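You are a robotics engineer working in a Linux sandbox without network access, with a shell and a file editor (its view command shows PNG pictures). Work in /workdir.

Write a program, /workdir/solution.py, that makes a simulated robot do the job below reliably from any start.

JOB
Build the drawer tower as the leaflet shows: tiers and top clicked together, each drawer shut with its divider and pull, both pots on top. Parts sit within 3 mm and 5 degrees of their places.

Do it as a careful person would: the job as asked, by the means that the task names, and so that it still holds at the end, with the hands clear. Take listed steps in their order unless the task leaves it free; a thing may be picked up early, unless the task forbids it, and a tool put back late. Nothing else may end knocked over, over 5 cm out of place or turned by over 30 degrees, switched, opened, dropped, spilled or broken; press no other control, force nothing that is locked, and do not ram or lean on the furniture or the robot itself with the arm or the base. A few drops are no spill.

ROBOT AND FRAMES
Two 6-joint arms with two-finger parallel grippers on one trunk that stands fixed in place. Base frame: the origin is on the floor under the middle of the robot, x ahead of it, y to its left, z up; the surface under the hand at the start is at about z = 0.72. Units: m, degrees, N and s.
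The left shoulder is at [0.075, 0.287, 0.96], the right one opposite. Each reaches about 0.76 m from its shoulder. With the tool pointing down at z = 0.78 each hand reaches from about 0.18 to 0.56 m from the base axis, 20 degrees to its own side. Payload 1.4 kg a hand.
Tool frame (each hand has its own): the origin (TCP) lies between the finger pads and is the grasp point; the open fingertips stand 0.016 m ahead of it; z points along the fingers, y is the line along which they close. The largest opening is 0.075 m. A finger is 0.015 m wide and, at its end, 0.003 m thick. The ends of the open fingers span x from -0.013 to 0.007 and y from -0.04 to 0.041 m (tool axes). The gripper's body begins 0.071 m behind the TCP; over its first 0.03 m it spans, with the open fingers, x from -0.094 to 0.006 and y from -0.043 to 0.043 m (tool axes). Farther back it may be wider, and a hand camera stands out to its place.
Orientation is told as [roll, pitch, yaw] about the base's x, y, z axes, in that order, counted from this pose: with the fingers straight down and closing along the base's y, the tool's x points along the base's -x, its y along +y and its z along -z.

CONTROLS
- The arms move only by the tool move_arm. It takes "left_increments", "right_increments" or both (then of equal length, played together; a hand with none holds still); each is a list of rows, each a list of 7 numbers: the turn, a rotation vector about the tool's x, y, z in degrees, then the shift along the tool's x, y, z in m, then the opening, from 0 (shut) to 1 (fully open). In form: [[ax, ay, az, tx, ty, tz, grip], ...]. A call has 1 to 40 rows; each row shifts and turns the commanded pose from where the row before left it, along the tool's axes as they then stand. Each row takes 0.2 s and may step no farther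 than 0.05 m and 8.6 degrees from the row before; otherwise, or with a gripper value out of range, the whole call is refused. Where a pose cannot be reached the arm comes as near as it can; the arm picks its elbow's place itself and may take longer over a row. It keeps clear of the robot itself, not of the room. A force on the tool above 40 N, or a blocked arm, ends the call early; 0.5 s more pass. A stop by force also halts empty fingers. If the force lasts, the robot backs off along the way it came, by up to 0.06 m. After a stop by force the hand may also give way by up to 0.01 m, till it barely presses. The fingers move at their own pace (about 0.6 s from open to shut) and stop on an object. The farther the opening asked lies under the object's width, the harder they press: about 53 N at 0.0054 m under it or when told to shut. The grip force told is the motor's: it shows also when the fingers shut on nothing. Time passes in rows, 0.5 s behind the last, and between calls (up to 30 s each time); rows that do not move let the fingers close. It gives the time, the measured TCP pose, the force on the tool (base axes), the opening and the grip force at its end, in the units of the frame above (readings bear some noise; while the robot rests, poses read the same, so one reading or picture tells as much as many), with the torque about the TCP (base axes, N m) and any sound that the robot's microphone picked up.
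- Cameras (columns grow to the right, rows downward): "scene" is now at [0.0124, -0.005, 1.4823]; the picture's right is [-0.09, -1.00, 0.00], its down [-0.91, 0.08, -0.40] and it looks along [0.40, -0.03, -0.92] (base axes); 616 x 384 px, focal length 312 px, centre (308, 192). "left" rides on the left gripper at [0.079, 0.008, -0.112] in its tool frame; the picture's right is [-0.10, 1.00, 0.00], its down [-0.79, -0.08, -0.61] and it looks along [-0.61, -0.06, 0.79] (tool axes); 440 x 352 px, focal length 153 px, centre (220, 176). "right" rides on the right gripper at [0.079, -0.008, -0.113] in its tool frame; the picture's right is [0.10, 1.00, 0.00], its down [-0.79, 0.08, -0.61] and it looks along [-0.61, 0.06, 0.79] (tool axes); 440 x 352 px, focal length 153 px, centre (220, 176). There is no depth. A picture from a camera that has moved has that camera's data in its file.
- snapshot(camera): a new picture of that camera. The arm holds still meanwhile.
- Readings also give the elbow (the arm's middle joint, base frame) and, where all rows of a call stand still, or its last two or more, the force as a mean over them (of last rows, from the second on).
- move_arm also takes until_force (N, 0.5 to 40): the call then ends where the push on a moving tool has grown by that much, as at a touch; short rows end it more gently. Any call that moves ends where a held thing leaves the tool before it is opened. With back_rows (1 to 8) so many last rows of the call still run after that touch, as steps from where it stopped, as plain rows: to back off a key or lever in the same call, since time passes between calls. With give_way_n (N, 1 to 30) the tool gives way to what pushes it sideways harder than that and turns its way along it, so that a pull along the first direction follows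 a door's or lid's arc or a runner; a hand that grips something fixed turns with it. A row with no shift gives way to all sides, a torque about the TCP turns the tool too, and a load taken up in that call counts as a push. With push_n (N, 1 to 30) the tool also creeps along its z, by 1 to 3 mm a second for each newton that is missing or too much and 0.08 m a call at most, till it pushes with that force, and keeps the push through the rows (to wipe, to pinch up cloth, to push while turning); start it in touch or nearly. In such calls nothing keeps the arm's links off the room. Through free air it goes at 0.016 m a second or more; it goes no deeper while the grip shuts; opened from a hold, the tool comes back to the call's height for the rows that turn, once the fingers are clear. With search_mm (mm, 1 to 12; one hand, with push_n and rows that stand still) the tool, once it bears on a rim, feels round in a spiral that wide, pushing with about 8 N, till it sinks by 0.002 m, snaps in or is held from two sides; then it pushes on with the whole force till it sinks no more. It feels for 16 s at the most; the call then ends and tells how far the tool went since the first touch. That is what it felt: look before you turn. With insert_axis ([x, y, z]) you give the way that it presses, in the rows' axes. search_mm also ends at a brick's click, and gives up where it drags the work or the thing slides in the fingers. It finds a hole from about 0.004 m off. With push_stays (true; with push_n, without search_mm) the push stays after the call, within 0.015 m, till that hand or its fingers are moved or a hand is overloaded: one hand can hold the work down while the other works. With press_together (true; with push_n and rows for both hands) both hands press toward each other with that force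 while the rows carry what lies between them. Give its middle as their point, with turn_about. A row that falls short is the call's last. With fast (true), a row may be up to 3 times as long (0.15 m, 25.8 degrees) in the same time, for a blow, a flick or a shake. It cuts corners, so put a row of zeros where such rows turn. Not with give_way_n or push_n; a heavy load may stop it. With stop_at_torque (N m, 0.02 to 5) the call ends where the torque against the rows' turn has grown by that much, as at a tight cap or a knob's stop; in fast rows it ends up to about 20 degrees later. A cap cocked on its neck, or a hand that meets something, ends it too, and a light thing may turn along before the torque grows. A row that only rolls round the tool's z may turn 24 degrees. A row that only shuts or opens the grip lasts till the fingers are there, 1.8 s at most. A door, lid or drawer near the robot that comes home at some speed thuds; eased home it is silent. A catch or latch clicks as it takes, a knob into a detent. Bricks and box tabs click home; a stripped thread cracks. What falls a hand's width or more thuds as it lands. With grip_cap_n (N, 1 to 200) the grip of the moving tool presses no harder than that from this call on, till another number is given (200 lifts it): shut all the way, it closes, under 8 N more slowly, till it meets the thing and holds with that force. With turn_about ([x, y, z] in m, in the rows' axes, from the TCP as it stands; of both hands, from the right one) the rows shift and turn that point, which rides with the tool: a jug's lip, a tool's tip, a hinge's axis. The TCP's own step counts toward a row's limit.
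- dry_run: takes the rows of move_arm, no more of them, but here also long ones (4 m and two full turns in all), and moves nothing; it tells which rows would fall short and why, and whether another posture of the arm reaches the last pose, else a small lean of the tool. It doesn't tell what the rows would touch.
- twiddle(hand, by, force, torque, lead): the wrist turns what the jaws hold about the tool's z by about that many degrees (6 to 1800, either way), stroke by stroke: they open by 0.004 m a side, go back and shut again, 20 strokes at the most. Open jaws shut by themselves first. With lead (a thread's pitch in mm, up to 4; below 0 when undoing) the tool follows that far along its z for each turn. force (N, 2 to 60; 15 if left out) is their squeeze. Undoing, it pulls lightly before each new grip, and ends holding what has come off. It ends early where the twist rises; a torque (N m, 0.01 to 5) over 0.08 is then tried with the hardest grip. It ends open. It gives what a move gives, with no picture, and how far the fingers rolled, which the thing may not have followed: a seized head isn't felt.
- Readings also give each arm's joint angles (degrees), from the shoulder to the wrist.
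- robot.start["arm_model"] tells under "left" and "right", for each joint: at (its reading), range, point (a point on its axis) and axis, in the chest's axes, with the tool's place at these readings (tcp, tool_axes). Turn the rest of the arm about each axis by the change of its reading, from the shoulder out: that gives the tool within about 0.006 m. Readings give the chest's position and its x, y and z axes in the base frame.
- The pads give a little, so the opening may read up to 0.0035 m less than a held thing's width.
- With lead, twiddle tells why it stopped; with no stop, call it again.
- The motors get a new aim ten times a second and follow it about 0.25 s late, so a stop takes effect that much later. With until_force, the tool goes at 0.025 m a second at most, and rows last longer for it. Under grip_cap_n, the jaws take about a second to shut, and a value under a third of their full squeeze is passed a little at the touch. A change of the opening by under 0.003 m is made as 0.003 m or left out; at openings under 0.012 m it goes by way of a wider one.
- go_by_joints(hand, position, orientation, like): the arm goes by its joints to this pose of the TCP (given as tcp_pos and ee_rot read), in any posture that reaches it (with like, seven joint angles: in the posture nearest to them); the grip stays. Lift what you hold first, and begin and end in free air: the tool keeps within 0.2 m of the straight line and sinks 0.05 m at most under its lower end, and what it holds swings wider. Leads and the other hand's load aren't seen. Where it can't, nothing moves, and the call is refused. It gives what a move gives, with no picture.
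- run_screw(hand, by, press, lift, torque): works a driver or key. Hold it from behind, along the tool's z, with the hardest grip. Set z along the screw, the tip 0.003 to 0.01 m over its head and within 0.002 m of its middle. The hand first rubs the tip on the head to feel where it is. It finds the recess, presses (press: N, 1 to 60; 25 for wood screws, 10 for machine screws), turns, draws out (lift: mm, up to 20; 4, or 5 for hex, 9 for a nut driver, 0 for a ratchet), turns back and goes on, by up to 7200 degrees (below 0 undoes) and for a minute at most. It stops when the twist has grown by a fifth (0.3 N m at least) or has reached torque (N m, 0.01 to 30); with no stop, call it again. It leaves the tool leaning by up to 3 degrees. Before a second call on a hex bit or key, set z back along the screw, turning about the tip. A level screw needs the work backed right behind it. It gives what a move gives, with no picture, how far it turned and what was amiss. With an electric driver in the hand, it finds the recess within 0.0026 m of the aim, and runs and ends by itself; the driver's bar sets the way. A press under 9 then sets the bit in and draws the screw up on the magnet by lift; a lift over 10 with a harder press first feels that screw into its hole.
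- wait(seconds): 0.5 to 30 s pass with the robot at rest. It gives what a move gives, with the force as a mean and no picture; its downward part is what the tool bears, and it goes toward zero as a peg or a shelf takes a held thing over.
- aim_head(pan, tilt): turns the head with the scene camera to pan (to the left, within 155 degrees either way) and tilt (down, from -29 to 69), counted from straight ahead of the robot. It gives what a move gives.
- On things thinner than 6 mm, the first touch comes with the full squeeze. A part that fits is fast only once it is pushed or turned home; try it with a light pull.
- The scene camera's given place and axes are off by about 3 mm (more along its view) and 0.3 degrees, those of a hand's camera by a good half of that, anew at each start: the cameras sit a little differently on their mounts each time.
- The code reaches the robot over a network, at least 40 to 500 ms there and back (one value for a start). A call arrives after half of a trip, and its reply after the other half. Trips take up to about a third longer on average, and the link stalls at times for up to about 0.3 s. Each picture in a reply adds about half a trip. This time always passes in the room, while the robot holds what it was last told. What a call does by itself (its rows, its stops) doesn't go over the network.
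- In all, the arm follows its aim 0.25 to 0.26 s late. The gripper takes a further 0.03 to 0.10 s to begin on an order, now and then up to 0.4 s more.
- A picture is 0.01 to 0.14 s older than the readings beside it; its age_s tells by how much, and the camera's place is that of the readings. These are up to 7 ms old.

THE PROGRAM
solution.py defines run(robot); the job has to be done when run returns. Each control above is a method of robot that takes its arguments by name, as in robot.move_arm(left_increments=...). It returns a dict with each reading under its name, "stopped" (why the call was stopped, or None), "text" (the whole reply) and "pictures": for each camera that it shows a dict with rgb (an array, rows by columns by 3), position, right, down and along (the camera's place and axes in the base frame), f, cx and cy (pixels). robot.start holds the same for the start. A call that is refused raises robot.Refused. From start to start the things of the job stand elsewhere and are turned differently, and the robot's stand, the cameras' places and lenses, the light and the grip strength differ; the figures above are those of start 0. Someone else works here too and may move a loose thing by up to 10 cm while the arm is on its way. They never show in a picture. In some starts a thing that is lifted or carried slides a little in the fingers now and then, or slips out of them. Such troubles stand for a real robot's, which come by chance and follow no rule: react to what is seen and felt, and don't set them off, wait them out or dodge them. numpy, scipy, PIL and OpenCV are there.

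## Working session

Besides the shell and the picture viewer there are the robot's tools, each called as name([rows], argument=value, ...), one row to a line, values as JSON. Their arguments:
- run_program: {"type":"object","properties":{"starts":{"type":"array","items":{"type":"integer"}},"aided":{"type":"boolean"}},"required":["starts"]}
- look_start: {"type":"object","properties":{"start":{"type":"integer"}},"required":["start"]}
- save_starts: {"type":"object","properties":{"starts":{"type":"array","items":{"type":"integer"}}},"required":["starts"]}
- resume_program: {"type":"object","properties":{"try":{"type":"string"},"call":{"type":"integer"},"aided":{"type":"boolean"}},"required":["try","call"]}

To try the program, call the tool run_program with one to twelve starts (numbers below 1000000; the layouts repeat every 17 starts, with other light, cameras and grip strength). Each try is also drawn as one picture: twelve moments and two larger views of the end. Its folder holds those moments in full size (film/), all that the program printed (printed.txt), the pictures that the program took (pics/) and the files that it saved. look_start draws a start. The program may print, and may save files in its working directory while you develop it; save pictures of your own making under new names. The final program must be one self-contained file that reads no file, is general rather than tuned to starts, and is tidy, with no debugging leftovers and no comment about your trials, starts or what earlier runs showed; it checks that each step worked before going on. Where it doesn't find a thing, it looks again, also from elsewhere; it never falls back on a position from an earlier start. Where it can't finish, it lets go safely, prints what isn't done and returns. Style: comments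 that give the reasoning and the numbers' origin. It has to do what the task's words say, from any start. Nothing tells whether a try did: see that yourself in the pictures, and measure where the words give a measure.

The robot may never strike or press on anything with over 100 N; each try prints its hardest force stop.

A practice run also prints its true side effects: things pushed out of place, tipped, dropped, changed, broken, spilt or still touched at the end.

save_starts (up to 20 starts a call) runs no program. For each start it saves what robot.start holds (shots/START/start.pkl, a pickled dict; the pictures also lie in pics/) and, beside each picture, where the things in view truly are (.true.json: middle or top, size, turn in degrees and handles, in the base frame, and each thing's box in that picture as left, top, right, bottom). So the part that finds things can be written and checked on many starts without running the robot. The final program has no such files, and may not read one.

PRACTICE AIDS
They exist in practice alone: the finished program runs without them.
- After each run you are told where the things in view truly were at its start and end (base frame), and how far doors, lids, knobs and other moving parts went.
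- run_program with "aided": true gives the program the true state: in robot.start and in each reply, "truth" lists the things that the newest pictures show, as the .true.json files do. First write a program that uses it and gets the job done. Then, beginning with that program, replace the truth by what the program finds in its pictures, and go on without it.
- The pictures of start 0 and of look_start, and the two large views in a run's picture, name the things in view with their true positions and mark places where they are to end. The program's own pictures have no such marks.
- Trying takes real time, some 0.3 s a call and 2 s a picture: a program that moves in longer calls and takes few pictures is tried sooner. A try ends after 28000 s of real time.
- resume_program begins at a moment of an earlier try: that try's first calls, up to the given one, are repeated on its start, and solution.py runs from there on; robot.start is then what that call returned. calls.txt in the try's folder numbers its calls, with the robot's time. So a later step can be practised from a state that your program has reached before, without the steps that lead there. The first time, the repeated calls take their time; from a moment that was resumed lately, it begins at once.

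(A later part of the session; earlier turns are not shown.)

```bash
cd /workdir && cat src/50_bench.py
```

```text
# ---------------------------------------------------------------------------------------------
# The bench: what stands where.
# ---------------------------------------------------------------------------------------------

BOARD_TOP = 0.726  # the table's 0.72 and the board's 6 mm
BOARD_HALF = np.array([0.175, 0.45])
FAIR_SCORE, FAIR_SUPPORT = 0.42, 0.55  # below these, a search or a fit has not met the thing itself
GOOD_SUPPORT = 0.7
PAD_PLANE = pose(axes=turn((np.pi / 2, 0, 0)))


def standing(mm, degrees):
    """The deviations of something that stands flat."""
    return spread((mm, mm, 0.1), (0.05, 0.05, degrees))


def evidence_of(sets):
    return sum(edges.evidence() for edges in sets.values())


class Bench:
    def __init__(self, robot):
        self.robot, self.belief = robot, Belief()
        self.arms = [Arm(robot, self.belief, side) for side in ('left', 'right')]
        self.head = Frame(self.belief, camera_pose(robot.start['pictures']['scene']), spread((3, 3, 4), 0.3))
        self.tiers = [Thing(self.belief, colour + ' tier', TIER, colour) for colour in ('purple', 'pink', 'teal')]
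        self.drawers = [Thing(self.belief, 'drawer', DRAWER, 'grey') for _ in self.tiers]
        self.pulls = [Thing(self.belief, 'pull', PULL, 'yellow') for _ in self.tiers]
        self.dividers = [Thing(self.belief, 'divider', DIVIDER, 'blue') for _ in self.tiers]
        self.tray = Thing(self.belief, 'top tray', TRAY, 'purple')
        self.pot = Thing(self.belief, 'clip pot', POT, 'green')
        self.cup = Thing(self.belief, 'pen cup', CUP, 'orange')
        self.things = [*self.tiers, self.tray, *self.drawers, self.pot, self.cup, *self.dividers, *self.pulls]
        self.belief.set(self.belief.values)
        self.board, self.fixed, self.light = None, [(PLATE, np.eye(4), None)], {}

    def obstacles(self, besides=()):
        return [thing.solid for thing in self.things if thing.found and thing not in besides] + self.fixed

    def solids_besides(self, things):
        return self.obstacles(things) + [solid for arm in self.arms for solid in arm.solids()]

    def view(self, picture, frame):
        """Until the board is found, the middle of the arms' reach is taken to be mostly board."""
        view = View(picture, frame)
        pixels = np.mgrid[4:view.rgb.shape[1]:8, 4:view.rgb.shape[0]:8].reshape(2, -1).T
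        points = view.on_level(pixels, BOARD_TOP)
        if self.board is None:
            pixels = pixels[(np.abs(points[:, :2] - (0.42, 0)) < (0.11, 0.35)).all(1)]
        else:
            pixels = pixels[self.off_board(points) < -0.01]
        free = view.first_hits(pixels, self.solids_besides(()))[1] < 0
        self.light[frame] = view.light_on(pixels[free]) or self.light.get(frame, (np.float32(0), 50))
        view.sort_colours(*self.light[frame])
        return view

    def overview(self):
        return self.view(self.robot.snapshot(camera='scene')['pictures']['scene'], self.head)

    def close_view(self, arm):
        return self.view(arm.picture(), arm.camera)

    @staticmethod
    def plan_view(view, colour, z):
        """A grid of 4 mm cells over the table at height z, and the share of a colour in each."""
        x, y = np.meshgrid(np.arange(0.08, 0.80, 4 * MM), np.arange(-0.72, 0.72, 4 * MM), indexing='ij')
        points = np.dstack([x, y, np.full_like(x, z)])
        pixels = view.project(points)
        return points, lookup(view.share[colour], pixels) * view.inside(pixels, 0)

    def find_board(self, view):
        """Its far edge and its ends are always in sight; the near edge may lie under the plate."""
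        points, share = self.plan_view(view, 'board', BOARD_TOP)
        mask = cv2.morphologyEx((share > 0.5).astype(np.uint8), cv2.MORPH_OPEN, np.ones((3, 3)))
        _, labels, stats, _ = cv2.connectedComponentsWithStats(cv2.morphologyEx(mask, cv2.MORPH_CLOSE, np.ones((5, 5))))
        ahead = np.bincount(labels[np.abs(points[..., 1]) < 0.3], minlength=len(stats))
        cells = points[labels == 1 + ahead[1:].argmax()][:, :2]
        angle = np.radians((cv2.minAreaRect(cells.astype(np.float32))[2] + 45) % 90 - 45)
        R = turn((0, 0, angle))[:2, :2]
        low, high = np.percentile(cells @ R, (0.3, 99.7), axis=0)
        self.board = upright(*(R @ (high[0] - BOARD_HALF[0], (low[1] + high[1]) / 2)), BOARD_TOP, angle)
        self.fixed.append((LEAFLET, self.board, None))

    def off_board(self, points):
        return (np.abs(carry(inverse(self.board), points)[..., :2]) - BOARD_HALF).max(-1)

    def seeds(self, view, thing, beyond):
        """Spots, up to so far beyond the board, under blobs of the thing's colour that nothing else explains."""
        shape = thing.shape
        points, share = self.plan_view(view, thing.colour, BOARD_TOP + shape.middle[2])
        size = max(3, int(0.7 * (shape.high - shape.low)[:2].min() / (4 * MM)) | 1)
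        level = cv2.blur(share.astype(np.float32), (size, size))
        chosen = (level > 0.3) & (self.off_board(points) < beyond)
        points, level = points[chosen], level[chosen]
        if len(points):
            solids = self.obstacles([thing])
            depth, owner, _ = view.first_hits(view.project(points), solids)
            explained = np.array([solid is LEAFLET or colour == thing.colour for solid, _, colour in solids] + [False])
            level[explained[owner] & (depth < np.linalg.norm(points - view.eye, axis=1) + 0.03)] = 0
        spots = []
        while len(points) and level.max() > 0 and len(spots) < 8:
            spots.append(points[level.argmax()])
            level[np.linalg.norm(points - spots[-1], axis=1) < 0.6 * shape.radius + 0.012] = 0
        return spots

    def match(self, view, thing, spot, radius):
        """The best score and pose of the thing standing near a spot, turned any way."""
        T = upright(*spot[:2], BOARD_TOP)
        stand_in = SimpleNamespace(shape=thing.shape, colour=thing.colour, pose=T)
        step = np.clip(3 * view.pixel_size(T[:3, 3]) / thing.shape.radius, 3 * DEG, 12 * DEG)
        turns = np.linspace(0, thing.shape.period, int(thing.shape.period / step) + 1, endpoint=False)
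        score, guess = search(view, [stand_in], self.solids_besides([thing]), T, radius, turns)[0]
        return score, guess @ T

    def adopt(self, view, thing, T):
        """Fits the thing from pose T, and from the same turned half round, since most parts look
        much alike that way. Keeps the better one if the picture bears it out."""
        before, results = self.belief.snapshot(), []
        for half_turns in range(2 if thing.shape.period > np.pi else 1):
            thing.put(T @ upright(0, 0, 0, half_turns * np.pi), standing(5, 6 if thing.shape.period > DEG else 0.1))
            edges = fit(view, [thing], self.solids_besides).get(thing)
            if edges is not None and edges.support() > FAIR_SUPPORT and edges.border.sum() > 8:
                results.append((edges.evidence(), self.belief.snapshot()))
            self.belief.restore(before)
        if results:
            self.belief.restore(max(results, key=lambda result: result[0])[1])
            thing.found = True
        return bool(results)

    def survey(self, view, things, beyond=0.02):
        """Looks for these things anywhere in a picture. Returns those that it met."""
        met = []
        for colour in dict.fromkeys(thing.colour for thing in things):
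            wanted = [thing for thing in things if thing.colour == colour]
            kinds = {thing.shape: thing for thing in wanted}.values()
            matches = [(*self.match(view, kind, spot, 0.4 * kind.shape.radius + 0.008), kind.shape)
                       for kind in kinds for spot in self.seeds(view, kind, beyond)]
            for score, T, shape in sorted(matches, key=lambda match: -match[0]):
                thing = next((thing for thing in wanted if thing.shape is shape and thing not in met), None)
                if thing and score > FAIR_SCORE and not self.taken(thing, T) and self.adopt(view, thing, T):
                    met.append(thing)
        return met

    def taken(self, thing, T):
        """Whether a part of the same colour is known to stand in that very place."""
        return any(np.linalg.norm((other.pose - T)[:3, 3]) < 0.45 * (thing.shape.radius + other.shape.radius)
                   for other in self.things if other.found and other is not thing and other.colour == thing.colour)

    def align(self, view, things):
        """Fits things that are uncertain as one body. Returns the Edges of those that the picture bears out."""
        lead, guesses, sets = things[0], {}, {}
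        # A held part can only slide between the pads, a standing one only on the board.
        pivot = lead.carrier.pose @ PAD_PLANE if isinstance(lead.carrier, Hand) else lead.pose
        doubt = lead.doubt(view.frame)
        shift, twist, pixel = doubt[:3].max(), np.linalg.norm(doubt[3:] * pivot[:3, 2]), view.pixel_size(pivot[:3, 3])
        if shift + twist * lead.shape.radius > 1.5 * pixel:
            steps = min(int(3 * twist * lead.shape.radius / (2 * pixel)), 10)
            turns = np.linspace(-3, 3, 2 * steps + 1) * twist * (steps > 0)
            guesses = {lead: search(view, things[:3], self.solids_besides(things[:3]), pivot, 3.5 * shift + pixel, turns)[0][1]}
        before = self.belief.snapshot()
        while things:
            sets = fit(view, things, self.solids_besides, guesses, (4, 3, 2, 1.5, 1) if guesses else (3, 2, 1.5, 1))
            weak = sorted((edges.support(), i) for i, edges in enumerate(map(sets.get, things)) if edges)
            if not weak or weak[0][0] > GOOD_SUPPORT:
                return sets
            self.belief.restore(before)
            things = things[:weak[0][1]] + things[weak[0][1] + 1:]
        return {}

    def track(self, view, things):
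        """Like align; but unless they fit very well, also tries whether they have slipped or been pushed."""
        before = self.belief.snapshot()
        sets = self.align(view, things)
        if sets and all(edges.hits().mean() > 0.8 for edges in sets.values()):
            return sets
        unmoved, body = self.belief.snapshot(), things[0].body()
        self.belief.restore(before)
        if isinstance(body.carrier, Hand):
            across = np.abs(body.local[1, :3])
            body.loosen(spread((3, 3, 5), 5) * np.r_[1 - across, across])
        else:
            body.loosen(standing(5, 3))
        shifted = self.align(view, things)
        if evidence_of(shifted) > 1.15 * evidence_of(sets) + 5:
            return shifted
        self.belief.restore(unmoved)
        return sets

    def observe(self, view, wanted=(), besides=()):
        """Fits the big parts near by, which tell where the camera is, and then the wanted things.
        Returns the Edges of those that the picture bears out."""
        def in_sight(thing):
            middle = carry(thing.pose, thing.shape.middle)
            return view.inside(view.project(middle), 0) and 0 < view.local(middle)[2] and view.pixel_size(middle) < 3.5 * MM

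        bodies = {}
        for thing in wanted:
            bodies.setdefault(thing.body(), []).append(thing)
        marks = [thing for thing in self.marks() if in_sight(thing) and thing.body() not in [*bodies, *besides]]
        marks.sort(key=lambda thing: np.linalg.norm(thing.pose[:3, 3] - view.eye))
        sets = self.align(view, marks[:4]) if marks else {}
        for things in bodies.values():
            sets.update(self.track(view, things))
        return sets

    def marks(self):
        """The big parts that stand still, the highest first."""
        marks = [thing for thing in self.things
                 if thing.found and thing.shape in (TIER, TRAY, DRAWER) and (thing.built or not thing.carrier)]
        return sorted(marks, key=lambda thing: -thing.pose[2, 3] - 0.02 * (thing.shape is not DRAWER))

    def tower(self):
        return [thing for thing in self.marks() if thing.built][:4]

    def moved_things(self, view):
        """The loose parts that should show in a picture, but whose colour is not where they were left."""
        moved_away = []
        for thing in self.things:
            if thing.found and not thing.carrier:
                pixels = view.project(carry(thing.pose, (thing.shape.outline + thing.shape.middle / 5) / 1.2))
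                owner = view.first_hits(pixels, [thing.solid] + self.solids_besides([thing]))[1]
                shown = pixels[(owner == 0) & view.inside(pixels)]
                if len(shown) > 0.5 * len(pixels) and lookup(view.share[thing.colour], shown).mean() < 0.3:
                    moved_away.append(thing)
        return moved_away
```

```bash
cd /workdir && cat src/60_planner.py
```

```text
# ---------------------------------------------------------------------------------------------
# Planning: grasps, free places and routes.
# ---------------------------------------------------------------------------------------------

TIP = 0.016  # from the TCP to the fingertips
X, Y, Z = np.eye(3)
LEANS = np.radians([0, 15, -15, 30, -30, 42, -42])
FINGER_SKIN = {side: FINGERS[side].skin(5 * MM) for side in (-1, 1)}
BODY_SKIN = np.vstack([PALM.skin(20 * MM), STALK.skin(15 * MM)])

Grasp = namedtuple('Grasp', 'pose width opening cost')  # the tool's pose is told in the part's frame
Move = namedtuple('Move', 'arm grasp goal')


def gripper_skin(opening):
    return np.vstack([FINGER_SKIN[side] + Y * side * opening / 2 for side in (-1, 1)] + [BODY_SKIN])


def pinches(shape, top, along, width, depth, spots=(0,), leans=LEANS, gaps=(8,), cost=0.0):
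    """Grasps from above (sizes in mm) of a wall that runs through the point top. The tool may lean
    only within the wall's plane, or the pads would not lie flat."""
    grasps = []
    for spot, lean, gap, x in itertools.product(spots, leans, gaps, (along, -along)):
        R = turn(lean * np.cross(x, Z)) @ np.c_[x, np.cross(x, Z), -Z]
        tool = pose((top + spot * along - depth * Z) * MM - TIP * R[:, 2], R)
        opening = (width + 2 * gap) * MM
        if shape.distance(carry(tool, gripper_skin(opening))).min() > 1.9 * MM:
            penalty = cost + (lean / (35 * DEG)) ** 2 + (max(gaps) - gap) / 4
            grasps.append(Grasp(tool, width * MM, opening, penalty))
    return grasps


def all_grasps():
    sides = (-1, 1)
    grasps = {
        TIER: [g for s in sides for g in pinches(TIER, (s * 47.5, 0, 44), Y, 9, 25, (-12, 5, 22), gaps=(8, 5))]
        + pinches(TIER, (0, 59.75, 44), X, 4.5, 22, (-10, 10), gaps=(8, 5), cost=0.5),
        TRAY: [g for s in sides for g in pinches(TRAY, (s * 50.5, 0, 21), Y, 3, 10, (s * 8, s * 24), gaps=(7, 5))
               + pinches(TRAY, (0, s * 60.5, 21), X, 3, 10, (s * 16, s * 24), gaps=(7, 5), cost=0.3)],
        DRAWER: pinches(DRAWER, (0, -57.9, 35), X, 3, 11, (-19, 19), gaps=(7, 5))
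        + pinches(DRAWER, (0, -57.9, 35), X, 3, 20, (-22, 22), gaps=(7, 5))
        + pinches(DRAWER, (0, 57.9, 35), X, 3, 20, (-8, 8), gaps=(7, 5))
        + [g for s in sides for g in pinches(DRAWER, (s * 40.9, 0, 35), Y, 3, 16, (-10, -24, 32), gaps=(7, 5))],
        PULL: pinches(PULL, (0, 0, 19), X, 24, 15, gaps=(7, 5)) + pinches(PULL, (0, -8.5, 19), Y, 16, 15, gaps=(7, 5)),
        DIVIDER: pinches(DIVIDER, (0, 0, 30), X, 3, 13, (-8, 0, 8), gaps=(7,)),
        POT: [g for along in (X, Y) for g in pinches(POT, (0, 0, 34), along, 40, 18, gaps=(8, 5))],
        CUP: [g for angle in np.arange(0, 180, 22.5) * DEG
              for g in pinches(CUP, (0, 0, 60), turn(angle * Z) @ X, 44, 24, gaps=(8, 5))],
    }
    return grasps


def clearance(points, obstacles, enough=0.03):
    """The least distance of some points from the obstacles and the board, if it is less than enough."""
    least = min(enough, points[:, 2].min() - BOARD_TOP)
    for solid, T, _ in obstacles:
        local = carry(inverse(T), points)
        local = local[((local > solid.low - enough) & (local < solid.high + enough)).all(1)]
        if len(local):
            least = min(least, solid.distance(local).min())
    return least


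def posture_cost(arm, tools):
    """Inf out of reach; grows near the joints' limits and as the elbow straightens (at 14 degrees)."""
    angles, margin = arm.hand.solve(tools)
    cost = (np.maximum(18 * DEG - margin, 0) / (10 * DEG)) ** 2 + (np.maximum(55 * DEG - angles[:, 2], 0) / (20 * DEG)) ** 2
    return np.where((margin > 6 * DEG) & (angles[:, 2] > 27 * DEG), cost, np.inf)


def grasp_costs(arm, poses, grasps, rise):
    """For each pose of a part and each grasp: the cost of being there, and that much above."""
    tools = (np.asarray(poses)[:, None] @ np.array([grasp.pose for grasp in grasps])).reshape(-1, 4, 4)
    costs = np.full(len(tools), np.inf)
    wrists = tools[:, :3, 3] - 0.2 * tools[:, :3, 2]
    near = np.flatnonzero(np.linalg.norm(wrists - arm.chain.points[0], axis=1) < 0.6)
    if len(near):
        costs[near] = np.maximum(posture_cost(arm, tools[near]), posture_cost(arm, pose(rise * Z) @ tools[near]))
    return costs.reshape(len(poses), -1) + [grasp.cost / 2 for grasp in grasps]


class Planner:
    def __init__(self, bench):
        self.bench, self.grasps = bench, all_grasps()

    def crowding(self, thing, T, grasp, rise):
        """Inf if the gripper, open or shut, would touch something at a grasp or above; else a small cost."""
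        points = carry(T @ grasp.pose, np.vstack([gripper_skin(grasp.opening), gripper_skin(grasp.width)]))
        room = clearance(np.vstack([points + Z * rise * k / 3 for k in range(4)]), self.bench.obstacles([thing]))
        return max(0.0, 1 - room / (6 * MM)) if room > 1.5 * MM else np.inf

    def holds(self, thing, T, grasps, rise, arms=None):
        """The costs of all the ways to hold a part at pose T, by (arm, index of the grasp)."""
        crowding = functools.cache(lambda index: self.crowding(thing, T, grasps[index], rise))
        costs = {(arm, index): cost + crowding(index) for arm in arms or self.bench.arms
                 for index, cost in enumerate(grasp_costs(arm, [T], grasps, rise)[0]) if np.isfinite(cost)}
        return {way: cost for way, cost in costs.items() if np.isfinite(cost)}

    def room_map(self, besides, reserved=()):
        """Returns a function that tells how far points on the board are from all that stands there."""
        corner, cell = np.array([0.0, -0.8]), 4 * MM
        free = np.ones((200, 400), np.uint8)
        for solid, T, _ in [*self.bench.obstacles(besides), *reserved]:
            if solid is not PLATE:
                outline = (carry(T, np.vstack(solid.lumps))[:, :2] - corner) / cell
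                cv2.fillConvexPoly(free, cv2.convexHull(outline[:, ::-1].round().astype(np.int32)), 0)
        room = cv2.distanceTransform(free, cv2.DIST_L2, 5) * cell
        return lambda points: lookup(room, (points[..., 1::-1] - corner[::-1]) / cell)

    def free_poses(self, thing, reserved=(), pitch=0.025):
        """Poses on the board where the part would stand clear of everything, with a cost for tight ones."""
        shape, board = thing.shape, self.bench.board
        half = (shape.high - shape.low)[:2] / 2
        footprint = np.array([(x, y, 0) for x in np.linspace(-1, 1, 7) for y in np.linspace(-1, 1, 7)]) * np.r_[half, 0]
        spots = itertools.product(*(np.arange(-size, size, pitch) for size in BOARD_HALF))
        turns = np.arange(0, shape.period - 1e-6, 22.5 * DEG)
        poses = np.array([board @ upright(x, y, 0) for x, y in spots])[:, None] @ [upright(0, 0, 0, a) for a in turns]
        poses = poses.reshape(-1, 4, 4)
        points = footprint @ poses[:, :3, :3].swapaxes(1, 2) + poses[:, None, :3, 3]
        room = self.room_map([thing], reserved)(points).min(1)
        # It may overhang a little, but not stand where the plate hides it.
        good = (room > 0.012) & (self.bench.off_board(points).max(1) < 0.25 * half.min()) & (poses[:, 0, 3] > 0.235)
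        return poses[good], np.maximum(1 - room[good] / 0.03, 0)

    def plan(self, thing, goals, rise, reserved=()):
        """The next move toward one of the goals: straight there, or else to a free place where
        a better grasp can be had. Without goals, just to a free place."""
        grasps = self.grasps[thing.shape]
        starts = self.holds(thing, thing.pose, grasps, thing.shape.high[2] * 0.5 + 0.02)
        ends = {}
        for goal in goals:
            for (arm, index), cost in self.holds(thing, goal, grasps, rise).items():
                if cost < ends.get((arm, index), (np.inf,))[0]:
                    ends[arm, index] = cost, goal
        best = min(((starts[way] + 2 * cost, Move(way[0], grasps[way[1]], goal))
                    for way, (cost, goal) in ends.items() if way in starts), key=lambda o: o[0], default=(np.inf, None))
        detour = 3.0 + 2 * min((cost for cost, _ in ends.values()), default=0)
        if not starts or (goals and not ends) or best[0] < detour + min(starts.values()):
            return best[1]

        poses, costs = self.free_poses(thing, reserved)
        if not len(poses):
            return best[1]
        costs = costs + 2 * np.linalg.norm(poses[:, :3, 3] - thing.pose[:3, 3], axis=1)
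        nearest = np.min([np.linalg.norm(poses[:, :2, 3] - arm.chain.points[0, :2], axis=1) for arm in self.bench.arms], 0)
        costs += 10 * np.maximum(nearest - 0.38, 0)
        chosen = np.random.default_rng(0).permutation(len(poses))[:500]
        poses, costs = poses[chosen], costs[chosen]

        def leg(ways):
            ways = sorted(ways, key=ways.get)[:14]
            return ways, np.hstack([grasp_costs(arm, poses, [grasps[index]], 0.04) for arm, index in ways])

        first, down = leg(starts)
        down += [starts[way] for way in first]
        second, up = leg({way: cost for way, (cost, _) in ends.items()}) if goals else ([], np.zeros((len(poses), 1)))
        up += [2 * ends[way][0] for way in second] or 0
        totals = 3.0 + costs + down.min(1) + up.min(1)
        for i in np.argsort(totals)[:40]:
            if totals[i] >= best[0]:
                break
            arm, index = first[down[i].argmin()]
            total = totals[i] + self.crowding(thing, poses[i], grasps[index], 0.04)
            if goals:
                total += self.crowding(thing, poses[i], grasps[second[up[i].argmin()][1]], 0.04)
            if total < best[0]:
                best = total, Move(arm, grasps[index], poses[i])
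        return best[1]

    def route(self, arm, goal):
        """Angles from where the arm is to the goal's angles, rising no higher than it must; or None."""
        points = gripper_skin(arm.reading('gripper_width'))
        if arm.held:
            points = np.vstack([points, carry(arm.held.local, arm.held.shape.outline)])
        riders = [thing for thing in self.bench.things if thing.rides_on(arm.hand)]
        obstacles = self.bench.obstacles(riders)
        for other in self.bench.arms:
            obstacles = obstacles + (other.solids() if other is not arm else [])
        ends = np.array([arm.hand.angles, goal])
        tools = arm.hand.poses(ends)
        room = [clearance(carry(T, points), obstacles) for T in tools]

        def clear(path):
            for leg, (a, b) in enumerate(zip(path, path[1:])):
                steps = np.linspace(a, b, int(np.abs(b - a).max() / (2 * DEG)) + 2)
                for T in arm.hand.poses(steps):
                    # Next to its ends a route can't have more room than they have.
                    needed = min([0.02] + [r - 2 * MM + 0.1 * np.linalg.norm(T[:3, 3] - end[:3, 3]) for r, end in zip(room, tools)])
                    if clearance(carry(T, points), obstacles) < needed:
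                        return False
            return True

        def raised(k, height):
            T = lifted(tools[k], max(0, height - tools[k][2, 3]))
            inward = unit(np.r_[arm.chain.points[0, :2] - T[:2, 3], 0])
            options = [pose(inward * d) @ T for d in np.arange(0, 0.2, 0.02)]
            angles, margin = arm.hand.solve(options, ends[k])
            return list(angles[(margin > 2 * DEG) & (angles[:, 2] > 24 * DEG)][:1])

        low = min(tools[0][2, 3], tools[1][2, 3])
        middle = arm.hand.solve([pose((0.32, arm.chain.points[0, 1] * 0.7, 0.99), FINGERS_DOWN)])[0][0]
        for via, height in itertools.product(([], [middle]), np.arange(low, max(1.03, low + 0.01), 0.03)):
            path = [ends[0], *raised(0, height), *via, *raised(1, height), ends[1]]
            if clear(path):
                return [b for a, b in zip(path, path[1:]) if np.abs(b - a).max() > 1e-3] or [goal]
        return None

    def viewpoints(self, arm, target, distance=0.2):
        """Angles, the easiest first, from which the hand's camera sees a point well from above."""
        sight = unit(turn(14 * DEG * Y) @ arm.mount[:3, 2])  # a little beyond the fingertips
        tools = []
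        for yaw, lean, pitch in itertools.product(np.arange(0, 360, 30) * DEG, (0, 20 * DEG), (0, 20 * DEG, 35 * DEG)):
            outward = unit(np.r_[target[:2] - arm.chain.points[0, :2], 0])
            R = turn(pitch * np.cross(outward, Z)) @ turn(yaw * Z) @ FINGERS_DOWN @ turn(lean * Y)
            tools.append(pose(target - R @ (sight * distance + arm.mount[:3, 3]), R))
        tools = np.array(tools)
        costs = posture_cost(arm, tools) + 3 * (1 + tools[:, 2, :3] @ sight)
        points, obstacles = gripper_skin(arm.opening), self.bench.obstacles()
        order = [i for i in np.argsort(costs) if np.isfinite(costs[i]) and clearance(carry(tools[i], points), obstacles) > 0.02]
        return [(costs[i], angles) for i, angles in zip(order, arm.hand.solve(tools[order])[0])] if order else []
```

```bash
cd /workdir && cat src/70_handling.py
```

```text
# ---------------------------------------------------------------------------------------------
# Handling: looking, taking and putting down.
# ---------------------------------------------------------------------------------------------

class Setback(Exception):
    """A step did not go as planned; it is taken up again from what is then seen."""


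def above(thing, tool, gap):
    """The tool's pose, lifted until the fingertips are that far above the part."""
    top = carry(thing.pose, thing.shape.outline)[:, 2].max()
    return lifted(tool, top + gap - carry(tool, TIP * Z)[2])


class Handling:
    def __init__(self, robot):
        self.bench = Bench(robot)
        self.planner = Planner(self.bench)
        self.parked = set()

    def travel(self, arm, angles, opening=None):
        """Only one arm is over the board at a time."""
        for other in self.bench.arms:
            if other is not arm:
                self.park(other)
        self.parked.discard(arm)
        self.go(arm, angles, opening)

    def go(self, arm, angles, opening=None):
        arm.regain_step()
        path = self.planner.route(arm, angles)
        if path is None:
            raise Setback('there is no free way')
        arm.opening = arm.opening if opening is None else opening
        if not arm.follow(path):
            raise Setback('the arm was stopped on its way')

    def travel_to(self, arm, tool, opening=None):
        angles, margin = arm.hand.solve([tool])
        if margin[0] < 0:
            raise Setback('out of reach')
        self.travel(arm, angles[0], opening)

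    def park(self, arm):
        """Beside the board and high up, where the arm hides nothing from the head's camera."""
        if arm not in self.parked:
            place = pose((0.25, np.copysign(0.42, arm.chain.points[0, 1]), 1.0), FINGERS_DOWN)
            self.go(arm, arm.hand.solve([place])[0][0])
            self.parked.add(arm)

    def slide(self, arm, *tools, **options):
        path = arm.line(*tools)
        if path is None or not arm.follow(path, **options):
            raise Setback('a straight move fell short')

    def lift(self, arm, height):
        self.slide(arm, lifted(arm.hand.pose, height))

    def settle(self, arm, tool, within, tries=3):
        """Each move ends about 0.6 mm off by chance, and more after a long one, so correct and read again."""
        for _ in range(tries):
            miss = motion_to(tool, arm.hand.pose)
            if np.linalg.norm(miss[:3]) + 0.03 * np.linalg.norm(miss[3:]) < within:
                break
            self.slide(arm, tool)

    def press(self, arm, angles, force):
        """Presses straight down at the fingertips, which touch at these angles."""
        tip = carry(arm.hand.poses(angles), TIP * Z)
        if not arm.follow([angles], pace=0.008, free=False, extra=[arm.give(angles, force, tip)]):
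            raise Setback('the press was stopped')

    def look(self, arm, wanted=()):
        return self.bench.observe(self.bench.close_view(arm), wanted)

    def views_of(self, target, count, distance=0.2):
        """Takes a hand's camera to unlike places from which it sees a point; yields the arm each time."""
        options = [(cost, arm, angles) for arm in self.bench.arms if not arm.held
                   for cost, angles in self.planner.viewpoints(arm, target, distance)]
        return self.visit(options, count)

    def visit(self, options, count):
        visited = []
        while options and len(visited) < count:
            costs = [cost + 0.5 * (arm in self.parked) - 1.5 * min((np.linalg.norm(angles - other) for other in visited), default=0)
                     for cost, arm, angles in options]
            _, arm, angles = options.pop(int(np.argmin(costs)))
            visited.append(angles)
            self.travel(arm, angles)
            yield arm

    def take_stock(self):
        bench = self.bench
        for arm in bench.arms:
            self.park(arm)
        view = bench.overview()
        bench.find_board(view)
        bench.survey(view, bench.things)
        for arm in bench.arms:
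            self.calibrate(arm)
        self.find_missing()
        bench.fixed += [(HOLDER, divider.pose, 'wood') for divider in bench.dividers if divider.found]

    def calibrate(self, arm):
        """Pictures of the big parts from unlike postures tell how the arm's readings are off."""
        marks = self.bench.marks()
        marks.sort(key=lambda thing: np.linalg.norm(thing.pose[:2, 3] - (0.4, arm.chain.points[0, 1] / 2)))
        options = [(cost, arm, angles) for mark in marks[:4]
                   for cost, angles in self.planner.viewpoints(arm, mark.pose[:3, 3], 0.26)]
        good = 0
        for _ in self.visit(options, 6):
            good += bool(self.look(arm))
            if good == 3:
                break

    def find_missing(self):
        """Looks for the parts whose place is not known: with the head's camera, then with the hands'."""
        bench = self.bench

        def missing():
            return [thing for thing in bench.things if not thing.found]

        if missing():
            for arm in bench.arms:
                self.park(arm)
            bench.survey(bench.overview(), missing(), 0.12)
        for x, y in itertools.product((-0.11, 0.09), (-0.3, -0.1, 0.1, 0.3)):
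            for arm in self.views_of(carry(bench.board, np.array([x, y, 0])), 1, 0.28) if missing() else ():
                view = bench.close_view(arm)
                bench.observe(view)
                bench.survey(view, missing(), 0.12)

    def check_stock(self):
        for thing in self.bench.moved_things(self.bench.overview()):
            thing.found = thing.examined = False
        self.find_missing()

    def examine(self, arm, thing):
        """Finds a standing part anew in a picture from close by."""
        bench = self.bench
        view = bench.close_view(arm)
        if thing.examined and thing in bench.observe(view, [thing]):
            return True
        if not thing.examined:
            bench.observe(view, besides=[thing])
        score, T = bench.match(view, thing, thing.pose[:3, 3], 0.012)
        thing.examined = (score > FAIR_SCORE and bench.adopt(view, thing, T)) or bool(bench.survey(view, [thing], 0.12))
        return thing.examined

    def inspect(self, thing):
        if not any(self.examine(arm, thing) for arm in self.views_of(carry(thing.pose, thing.shape.middle), 2)):
            thing.found = False
            raise Setback(f'the {thing.name} is not in its place')

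    def take(self, thing, choose):
        """Picks a standing part up, by the move that choose() gives once the part has been seen closely."""
        if thing.shape is PULL and not thing.examined:  # too small for the head's camera to tell its turn
            self.inspect(thing)
        for _ in range(4):
            move = choose()
            if move is None:
                raise Setback(f'there is no way to grasp the {thing.name}')
            arm, grasp, believed = move.arm, move.grasp, thing.pose
            self.travel_to(arm, above(thing, thing.pose @ grasp.pose, 0.02), grasp.opening)
            if not self.examine(arm, thing):
                self.inspect(thing)
                continue
            thing.turn_nearest_to(believed)
            if np.abs(motion_to(thing.pose, believed) / spread(8, 8)).max() < 1:
                self.grasp(arm, thing, grasp)
                return move
        raise Setback(f'the {thing.name} was elsewhere each time')

    def grasp(self, arm, thing, grasp):
        tool = thing.pose @ grasp.pose
        self.slide(arm, above(thing, tool, 0.005), tool)
        self.settle(arm, tool, 1.5 * MM)
        if not -4.5 * MM < arm.grip(0.0) - grasp.width < 2 * MM:
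            arm.grip(grasp.opening)
            raise Setback(f'the fingers missed the {thing.name}')
        # The pads square the part up and centre it; within their plane it stays as it stood.
        error = motion_to(inverse(arm.hand.pose) @ thing.pose @ grasp.pose, np.eye(4)) * (1, 0, 1, 0, 1, 0)
        across = np.abs(grasp.pose[:3, 1])
        thing.put(arm.hand.pose @ moved(np.eye(4), error) @ inverse(grasp.pose), spread(0.6, 0.6), arm.hand,
                  remembered=np.r_[1 - across, across])
        arm.held, arm.grasp = thing, grasp

    def release(self, arm):
        arm.grip(arm.grasp.opening)
        arm.held = None

    def watch(self, arm, others=()):
        """Looks at the held part, and at other things. Returns those that the picture bears out."""
        seen = self.look(arm, [arm.held, *others])
        if arm.held not in seen and arm.reading('gripper_width') < arm.grasp.width / 3:
            raise Setback(f'the {arm.held.name} has slipped out')
        return seen

    def put_down(self, arm, goal):
        thing = arm.held
        self.travel_to(arm, lifted(goal, 0.025) @ inverse(thing.local))
        self.watch(arm)
        tool = goal @ inverse(thing.local)
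        self.slide(arm, lifted(tool, 0.006))
        self.slide(arm, lifted(tool, -0.002), free=False)
        T = thing.pose
        self.release(arm)
        thing.put(upright(*T[:2, 3], BOARD_TOP, yaw_of(T)), standing(1.5, 1.5), remembered=(1, 1, 0, 0, 0, 1))
        self.slide(arm, above(thing, arm.hand.pose, 0.02))
        if not self.examine(arm, thing):
            self.inspect(thing)
```

```bash
cd /workdir && cat src/80_job.py; cat dev.py; cat so.py raw.py
```

```text
# ---------------------------------------------------------------------------------------------
# The job.
# ---------------------------------------------------------------------------------------------

class Joint:
    """How a part goes into its seat on another part.

    The fits have about half a millimetre of play, less than the arm's scatter. So the part goes in
    tilted, its lowest corner (the pivot) well inside the opening; it is dragged until that corner
    meets the wall, and set straight on the way down. The soft arm makes a drag of 4 mm about 1 N.
    A step is the pivot's x, y, z from its seated place (mm) and the pitch and roll (degrees)."""

    def __init__(self, seat, pivot, entry, rest, play):
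        self.seat, self.pivot, self.play = pose(np.array(seat) * MM), np.array(pivot) * MM, play
        self.entry, self.rest, self.rise = entry, rest, (entry[0][2] + 10) * MM

    def poses(self, steps, side):
        """A side of -1 mirrors the steps."""
        pivot = self.pivot * (side, 1, 1)
        return [self.seat @ pose(np.array([side * x, y, z]) * MM) @ turned_about(pivot, np.radians([pitch, side * roll, 0]))
                for x, y, z, pitch, roll in steps]


# The walls' top is 37 mm over the seat. Going in with its back first, the drawer turns the tier
# into line like the blades of scissors. The last step shuts it.
DRAWER_JOINT = Joint((0, -2.5, 6.7), (42.4, 59.4, 0),
                     [(-2, -4, 46, -4, 7), (-2, -4, 33, -4, 7), (3.5, -4, 33, -4, 7), (4, -4, 29, -4, 2), (2.5, -3.5, 23, -2, 0)],
                     [(1, -3, 12, 0, 0), (0, -2, 1, 0, 0), (0, 5, 0, 0, 0)], spread((0.3, 1, 0.1), (0.1, 0.1, 0.3)))
# The inner flange rides on the wall's top, 19.5 mm over the seat, till the outer one, hanging lower,
# is stopped by the wall; then one groove drops over the wall, and is dragged to the notch's side.
PULL_JOINT = Joint((0, -64.9, 15.5), (13, 7, 0),
                   [(-1.5, -2.5, 24, 12, 13), (-1.5, -2.5, 17, 12, 13), (-1, 3.5, 17, 12, 13), (5, 1.5, 16.5, 7, 12),
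                    (4, 0.7, 13, 2, 3), (2, 0, 10, 0, 0)],
                   [(0, 1, -1.5, 0, 0)], spread((0.3, 0.4, 0.2), (2, 0.5, 1)))
# The rails are flared at the top, 31 mm over the seat; only the length is tight.
DIVIDER_JOINT = Joint((0, 12, 4), (39, 0, 0),
                      [(-1.8, 0, 37, 0, 7), (-1.8, 0, 26.5, 0, 7), (4, 0, 26.5, 0, 7), (3.5, 0, 22, 0, 2), (1.5, 0, 17, 0, 0)],
                      [(0, 0, -1.5, 0, 0)], spread((0.3, 0.4, 0.2), (1.5, 0.2, 0.5)))
# The pegs, 6 mm high, find their holes from 1.5 mm off; a spiral under a growing load does the rest.
TIER_JOINT = Joint((0, 0, 44), (0, 0, 0),
                   [(0, 0, 10, 0, 0), (0, 0, 3.5, 0, 0)]
                   + [(r * np.cos(r * 5), r * np.sin(r * 5), 4.5 - r, 0, 0) for r in np.arange(1.5, 4.2, 0.2)] + [(0, 0, -1.5, 0, 0)],
                   [], spread((0.2, 0.2, 0.7), 0.2))
POT_JOINT = Joint((20, -28, 9), (20, 20, 0),
                  [(-2.5, -2.5, 12, -9, 9), (-2.5, -2.5, 1.5, -9, 9), (3.5, 3.5, 1.5, -9, 9), (3.5, 3.5, 0, -2, 2), (0, 0, -2, 0, 0)],
                  [], spread((0.4, 0.4, 0.3), (0.1, 0.1, 1)))
CUP_JOINT = Joint((-20, 28, 9), (22, 0, 0),
                  [(-3, 0, 12, 0, 9), (-3, 0, 1.5, 0, 9), (4, 0, 1.5, 0, 9), (4, 0, 0, 0, 2), (0, 0, -2, 0, 0)],
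                  [], spread((0.4, 0.4, 0.3), 0.1))

SITE = Solid([box(-52 - 12, 52 + 12, -62 - 30, 62 + 8, 0, 50)])  # the tower's ground, with room for fingers
CLICK_FORCE = 18  # N; the pegs click home between 5 and 10 N, if the push is central


def alike(thing, T):
    """The poses that a part's symmetry makes the same as T."""
    return [T @ upright(0, 0, 0, angle) for angle in np.arange(0, 2 * np.pi - 0.01, max(thing.shape.period, np.pi / 4))]


class Job(Handling):
    def choose_site(self):
        """Where both hands reach with the fingers straight down and little is in the way. The front
        faces the right arm, which has the pulls and dividers on its side."""
        options = []
        for x, y in itertools.product(np.arange(0.30, 0.56, 0.01), np.arange(-0.1, 0.05, 0.01)):
            T = upright(x, y, BOARD_TOP, -45 * DEG)
            overhang = max(0, self.bench.off_board(carry(T, TIER.outline)).max())
            options.append((np.hypot(x - 0.34, y + 0.02) + 0.025 * len(self.blockers(T)) + 10 * overhang, T))
        self.site = min(options, key=lambda option: option[0])[1]

    def blockers(self, site):
        return [thing for thing in self.bench.things if thing.found and not thing.carrier and thing is not self.bench.tiers[0]
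                and SITE.distance(carry(inverse(site) @ thing.pose, thing.shape.outline)).min() < 0]

    def fetch(self, thing, goals, rise):
        """Ends with the part in a hand, in a grasp that suits one of the goals; on the way it may be
        put down and taken anew. Without goals, any free place will do."""
        for _ in range(4):
            move = self.take(thing, lambda: self.planner.plan(thing, goals, rise, [(SITE, self.site, None)]))
            self.lift(move.arm, 0.03)
            if not goals or any(move.goal is goal for goal in goals):
                return move
            self.put_down(move.arm, move.goal)
        raise Setback(f'no grasp of the {thing.name} suits its place')

    def set_base(self):
        base = self.bench.tiers[0]
        for thing in self.blockers(self.site):
            move = self.fetch(thing, [], 0.04)
            self.put_down(move.arm, move.goal)
        move = self.fetch(base, [self.site], 0.04)
        self.put_down(move.arm, move.goal)
        base.built = True

    def offset(self, thing, carrier, seat):
        """Where a part is, counted from a seat and in its axes."""
        return motion_to(inverse(carrier.pose @ seat) @ thing.pose, np.eye(4))

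    def watch_tower(self, arm):
        tower = self.bench.tower()
        return any(thing in tower for thing in self.watch(arm, tower))

    def insert(self, arm, carrier, joint, side):
        """One try at bringing the held part home. Tells whether it got there."""
        thing = arm.held

        def tools(steps):
            return [carrier.pose @ T @ inverse(thing.local) for T in joint.poses(steps, side)]

        def height_over(T):
            return carry(inverse(carrier.pose @ T) @ thing.pose, thing.shape.outline * (1, 1, 0))[:, 2].max()

        self.slide(arm, tools(joint.entry)[0])
        self.watch_tower(arm)
        self.settle(arm, tools(joint.entry)[0], 2 * MM)
        self.slide(arm, *tools(joint.entry)[1:], pace=0.004, free=False)
        if joint.rest and height_over(joint.poses(joint.entry, side)[-1]) < 4.5 * MM:
            self.slide(arm, *tools(joint.rest), pace=0.006, free=False)
        self.bench.tiers[0].loosen(standing(2, 1.5))
        self.watch_tower(arm)
        return height_over(joint.seat) < 3.5 * MM

    def build_in(self, thing, carrier, joint):
        seat = carrier.pose @ joint.seat
        move = self.fetch(thing, alike(thing, seat), joint.rise)
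        arm = move.arm
        thing.turn_nearest_to(thing.pose @ inverse(move.goal) @ seat)
        # A big part hides the tower when it is right over it, so the first look is from one side.
        tool = lifted(seat, joint.rise + 0.01) @ inverse(thing.local)
        aside = [pose(share * (seat - tool)[:3, 3] * (1, 1, 0)) @ tool for share in (1.2, 0.6, 0)]
        self.travel_to(arm, aside[int(np.argmax(np.isfinite(posture_cost(arm, np.array(aside)))))])
        if not self.watch_tower(arm):
            raise Setback('the tower is not in its place')
        for attempt in range(6):
            self.slide(arm, lifted(carrier.pose @ joint.seat, joint.rise) @ inverse(thing.local))
            if self.insert(arm, carrier, joint, (-1) ** attempt):
                break
        else:
            raise Setback(f'the {thing.name} would not go in')
        self.release(arm)
        thing.put(carrier.pose @ joint.seat, joint.play, carrier)
        self.bench.tiers[0].loosen(standing(1, 0.7))
        self.slide(arm, above(thing, arm.hand.pose, 0.025))
        if joint is TIER_JOINT:
            self.look(arm, [thing, *self.bench.tower()])
            arm = self.click(thing)
        seen = self.look(arm, [*self.bench.tower(), thing])
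        if thing not in seen:
            raise Setback(f'the {thing.name} is not in its seat')
        thing.built = True

    def click(self, thing):
        """Presses on the middle of a tier's floor with the fingers shut."""
        floor = thing.shape.hit(Z, -Z[None])[0][0]
        pokes = [grasp for along in (X, Y, unit(X + Y), unit(X - Y))
                 for grasp in pinches(thing.shape, (0, 1.5, (1 - floor) / MM), along, 0, -4, gaps=(0,))]
        ways = self.planner.holds(thing, thing.pose, pokes, 0.05)
        if not ways:
            raise Setback(f'no hand can press on the {thing.name}')
        arm, index = min(ways, key=lambda way: ways[way] + (way[0] in self.parked))
        self.travel_to(arm, above(thing, thing.pose @ pokes[index].pose, 0.02), 0.0)
        self.look(arm, [thing, *self.bench.tower()])
        tool = lifted(thing.pose @ pokes[index].pose, -4 * MM)
        self.slide(arm, lifted(tool, 0.008))
        angles = arm.line(tool)[-1]
        heights = []
        for force in (4, CLICK_FORCE, 4):
            self.press(arm, angles, force)
            heights.append(arm.hand.pose[2, 3])
        print('click', (np.array(heights) - tool[2, 3]) / MM)
        self.slide(arm, above(thing, tool, 0.02))
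        return arm

    def nearest(self, things):
        loose = [thing for thing in things if thing.found and not thing.built]
        return min(loose, key=lambda thing: np.linalg.norm(thing.pose[:3, 3] - self.site[:3, 3]))

    def steps(self):
        bench = self.bench
        for level, tier in enumerate(bench.tiers):
            drawer = self.nearest(bench.drawers)
            yield drawer, tier, DRAWER_JOINT
            yield self.nearest(bench.pulls), drawer, PULL_JOINT
            yield self.nearest(bench.dividers), drawer, DIVIDER_JOINT
            yield [*bench.tiers, bench.tray][level + 1], tier, TIER_JOINT
        yield bench.pot, bench.tray, POT_JOINT
        yield bench.cup, bench.tray, CUP_JOINT
"""dev harness: logging robot, checkpoints, overlays"""
import os,sys,glob,traceback
from dv import *
import core
class Log:
    def __init__(s,robot,n=0): s.r=robot; s.n=n; s.start=robot.start; s.Refused=robot.Refused; s.truth=robot.start.get('truth'); s.calls=[]; s.clock=0; s.loud=False; s.npic=0; s.meta=[]
    def __getattr__(s,name):
        def call(**kw):
            r=getattr(s.r,name)(**kw); s.n+=1
            if name=='snapshot': s.truth=r.get('truth'); s.npic+=1
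            if 'clock' in r: s.clock=r['clock']
            s.last=r; s.calls.append((s.n,name,kw,{k:v for k,v in r.items() if k!='pictures'}))
            extra=[l for l in r.get('text','').split('\n') if l and not l.startswith(('left_','right_','clock','chest','head','left joints','right joints'))] if name not in('snapshot','dry_run') else []
            if extra or r.get('stopped'): print('!! [%d t=%.0f %s]'%(s.n,s.clock,name),r.get('stopped'),'|'.join(extra)[:400])
            return r
        return call
NAMES={id(v):k for k,v in vars(core).items() if isinstance(v,(Solid,Joint))}
def save(job,name):
    class P(pickle.Pickler):
        def persistent_id(s,o): return 'robot' if isinstance(o,Log) else NAMES.get(id(o))
    n=job.bench.robot.n; P(open('ck_%s.pkl'%name,'wb')).dump((n,job)); print('== checkpoint',name,'call',n,'t=%.0f'%job.bench.robot.clock,'real %.0f'%(time.time()-T0))
def load(path,robot=None):
    log=Log(robot) if robot else None
    class U(pickle.Unpickler):
        def persistent_load(s,k): return log if k=='robot' else getattr(core,k)
    n,job=U(open(path,'rb')).load()
    if log: log.n=n
    job.planner=Planner(job.bench)
    return job
VERB=[True]; T0=time.time()
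def nm(x): return x.name.replace(' ','_')
_observe=Bench.observe
def observe(s,view,wanted=(),besides=()):
    t=time.time(); loc={w:w.local for w in wanted}; sets=_observe(s,view,wanted,besides); r=s.robot
    jump=[(nm(w),(motion_to(w.local,loc[w])/SC).round(1)) for w in wanted if np.abs(motion_to(w.local,loc[w])/SC).max()>2.5]
    if VERB[0]:
        print('  look %d %.1fs'%(r.n,time.time()-t),' '.join('%s:%d/%.2f/%.2f'%(nm(x),e.border.sum(),e.support(),e.hits().mean()) for x,e in sets.items()),*['LOST:'+nm(w) for w in wanted if w not in sets],*['JUMP %s %s'%j for j in jump])
    os.makedirs('ov',exist_ok=True); cv2.imwrite('ov/%04d.jpg'%r.n,overlay(view,list(sets.values())+edges_of(s,view,[w for w in wanted if w not in sets]),2,crop=False,flip=view.frame is not s.head),[1,90])
    os.makedirs('raw',exist_ok=True); cv2.imwrite('raw/%04d.png'%r.n,view.rgb[:,:,::-1].astype(np.uint8))
    r.meta.append(dict(n=r.n,f=view.f,centre=view.centre,cam=view.frame.pose,light=s.light[view.frame],truth=r.truth,seen=[s.things.index(t) for t in sets],
        things=[(t.pose,t.found,isinstance(t.carrier,Hand)) for t in s.things],hands=[(a.hand.pose,a.reading('gripper_width')) for a in s.arms]))
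    return sets
Bench.observe=observe
def rep(arm,tool,tag=''):
    print('  ',tag,'n=%d'%arm.robot.n,'off',(motion_to(arm.hand.pose,tool)/SC).round(1),'F',arm.reading('wrist_force'),'w',arm.reading('gripper_width'))
def truerel(j,thing,carrier,seat):
    tr=j.bench.robot.truth
    if not tr: return ''
    def T(th):
        m=carry(th.pose,th.shape.middle); c=[t for t in tr if KIND.get(t['name']) is th.shape and np.linalg.norm(m-t['centre'])<.025]
        if not c: return None,0
        t=min(c,key=lambda t:np.linalg.norm(m-t['centre'])); return upright(*(np.array(t['centre'])-Z*th.shape.middle[2]),t['yaw']*DEG),t['tilt']
    (A,ta),(B,tb)=T(carrier),T(thing)
    if A is None or B is None: return 'true ?'
    m=motion_to(inverse(A@seat)@B,np.eye(4))/SC; p=thing.shape.period/DEG
    return 'true %s tilt %d'%(np.r_[m[:3],(m[5]+p/2)%p-p/2].round(1),tb)
def hook(cls,name,after=None,before=None):
    f=getattr(cls,name)
    def g(*a,**k):
        pre=before(*a,**k) if before else None
        r=f(*a,**k)
        if after: after(r,*a,**k)
        return r
    setattr(cls,name,g)
hook(Job,'insert',lambda r,j,arm,c,joint,side:print(' insert',nm(arm.held),side,'OK' if r else 'FAILED',(j.offset(arm.held,c,joint.seat)/SC).round(1),truerel(j,arm.held,c,joint.seat)))
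hook(Job,'build_in',lambda r,j,t,c,joint:print(' built',nm(t),(j.offset(t,c,joint.seat)/SC).round(1),truerel(j,t,c,joint.seat)),lambda j,t,c,joint:print('STEP',nm(t),t.pose[:2,3],'n=%d'%j.bench.robot.n))
hook(Job,'grasp',lambda r,j,arm,t,g:print(' grasp',nm(t),arm.side,(g.pose[:3,3]/MM).round(),'x',g.pose[:3,0].round(1),'w %.1f'%(arm.reading('gripper_width')/MM),'n=%d'%j.bench.robot.n))
hook(Job,'put_down',None,lambda j,arm,goal:print(' put_down',nm(arm.held),goal[:2,3]))
hook(Bench,'survey',lambda r,b,v,things,*a:print(' survey n=%d'%b.robot.n,len(things),'wanted; not met:',[nm(t) for t in things if t not in r]))
hook(Bench,'moved_things',lambda r,b,v:r and print(' MOVED',[nm(t) for t in r]))
def main(robot,f,ck=None):
    job=load(ck,robot) if ck else None
    log=job.bench.robot if ck else Log(robot)
    out=sys.stdout; sys.stdout=open('log.txt','w',buffering=1)
    try: f(job or Job(log))
    except Exception: traceback.print_exc(file=sys.stdout); traceback.print_exc(file=out,limit=-1)
    sys.stdout=out
    pickle.dump(log.calls,open('calls.pkl','wb')); pickle.dump(log.meta,open('meta.pkl','wb'))
import cv2,glob,sys
from vw import sheet
# so.py run n1,n2.. [cols] [scale] [x0 y0 x1 y1]
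run=glob.glob('/workdir/runs/%03d_*'%int(sys.argv[1]))
run=[r for r in run if '_start' in r]; a=sys.argv
if ':' in a[2]: st,a[2]=a[2].split(':'); run=[r for r in run if r.endswith('start'+st)]
ns=[int(n) for n in a[2].split(',')]; cols=int(a[3]) if len(a)>3 else 2; sc=float(a[4]) if len(a)>4 else .8
ims=[]
for n in ns:
    im=cv2.imread(run[0]+'/ov/%04d.jpg'%n)
    if len(a)>5: x0,y0,x1,y1=map(int,a[5:9]); im=im[y0:y1,x0:x1]
    im=cv2.resize(im,None,fx=sc,fy=sc,interpolation=cv2.INTER_AREA if sc<1 else cv2.INTER_CUBIC); cv2.putText(im,str(n),(3,14),0,.5,(0,255,255)); ims.append(im)
sheet(ims,cols,'/workdir/v/a.png')
import cv2,glob,sys,numpy as np
from vw import sheet
# raw.py run n1,n2 cols scale x0 y0 x1 y1  (coordinates in the flipped 2x overlay)
a=sys.argv; run=[r for r in glob.glob('/workdir/runs/%03d_*'%int(a[1]))]
if ':' in a[2]: st,a[2]=a[2].split(':'); run=[r for r in run if r.endswith('start'+st)]
ims=[]
for n in map(int,a[2].split(',')):
    im=cv2.imread(run[0]+'/raw/%04d.png'%n)
    if len(a)>5: x0,y0,x1,y1=[int(v)//2 for v in a[5:9]]; im=im[y0:y1,x0:x1]
    im=cv2.resize(np.clip(im*1.4,0,255).astype(np.uint8),None,fx=2*float(a[4]),fy=2*float(a[4]),interpolation=cv2.INTER_CUBIC); cv2.putText(im,str(n),(3,14),0,.5,(0,255,255)); ims.append(im)
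sheet(ims,int(a[3]),'/workdir/v/a.png')
```

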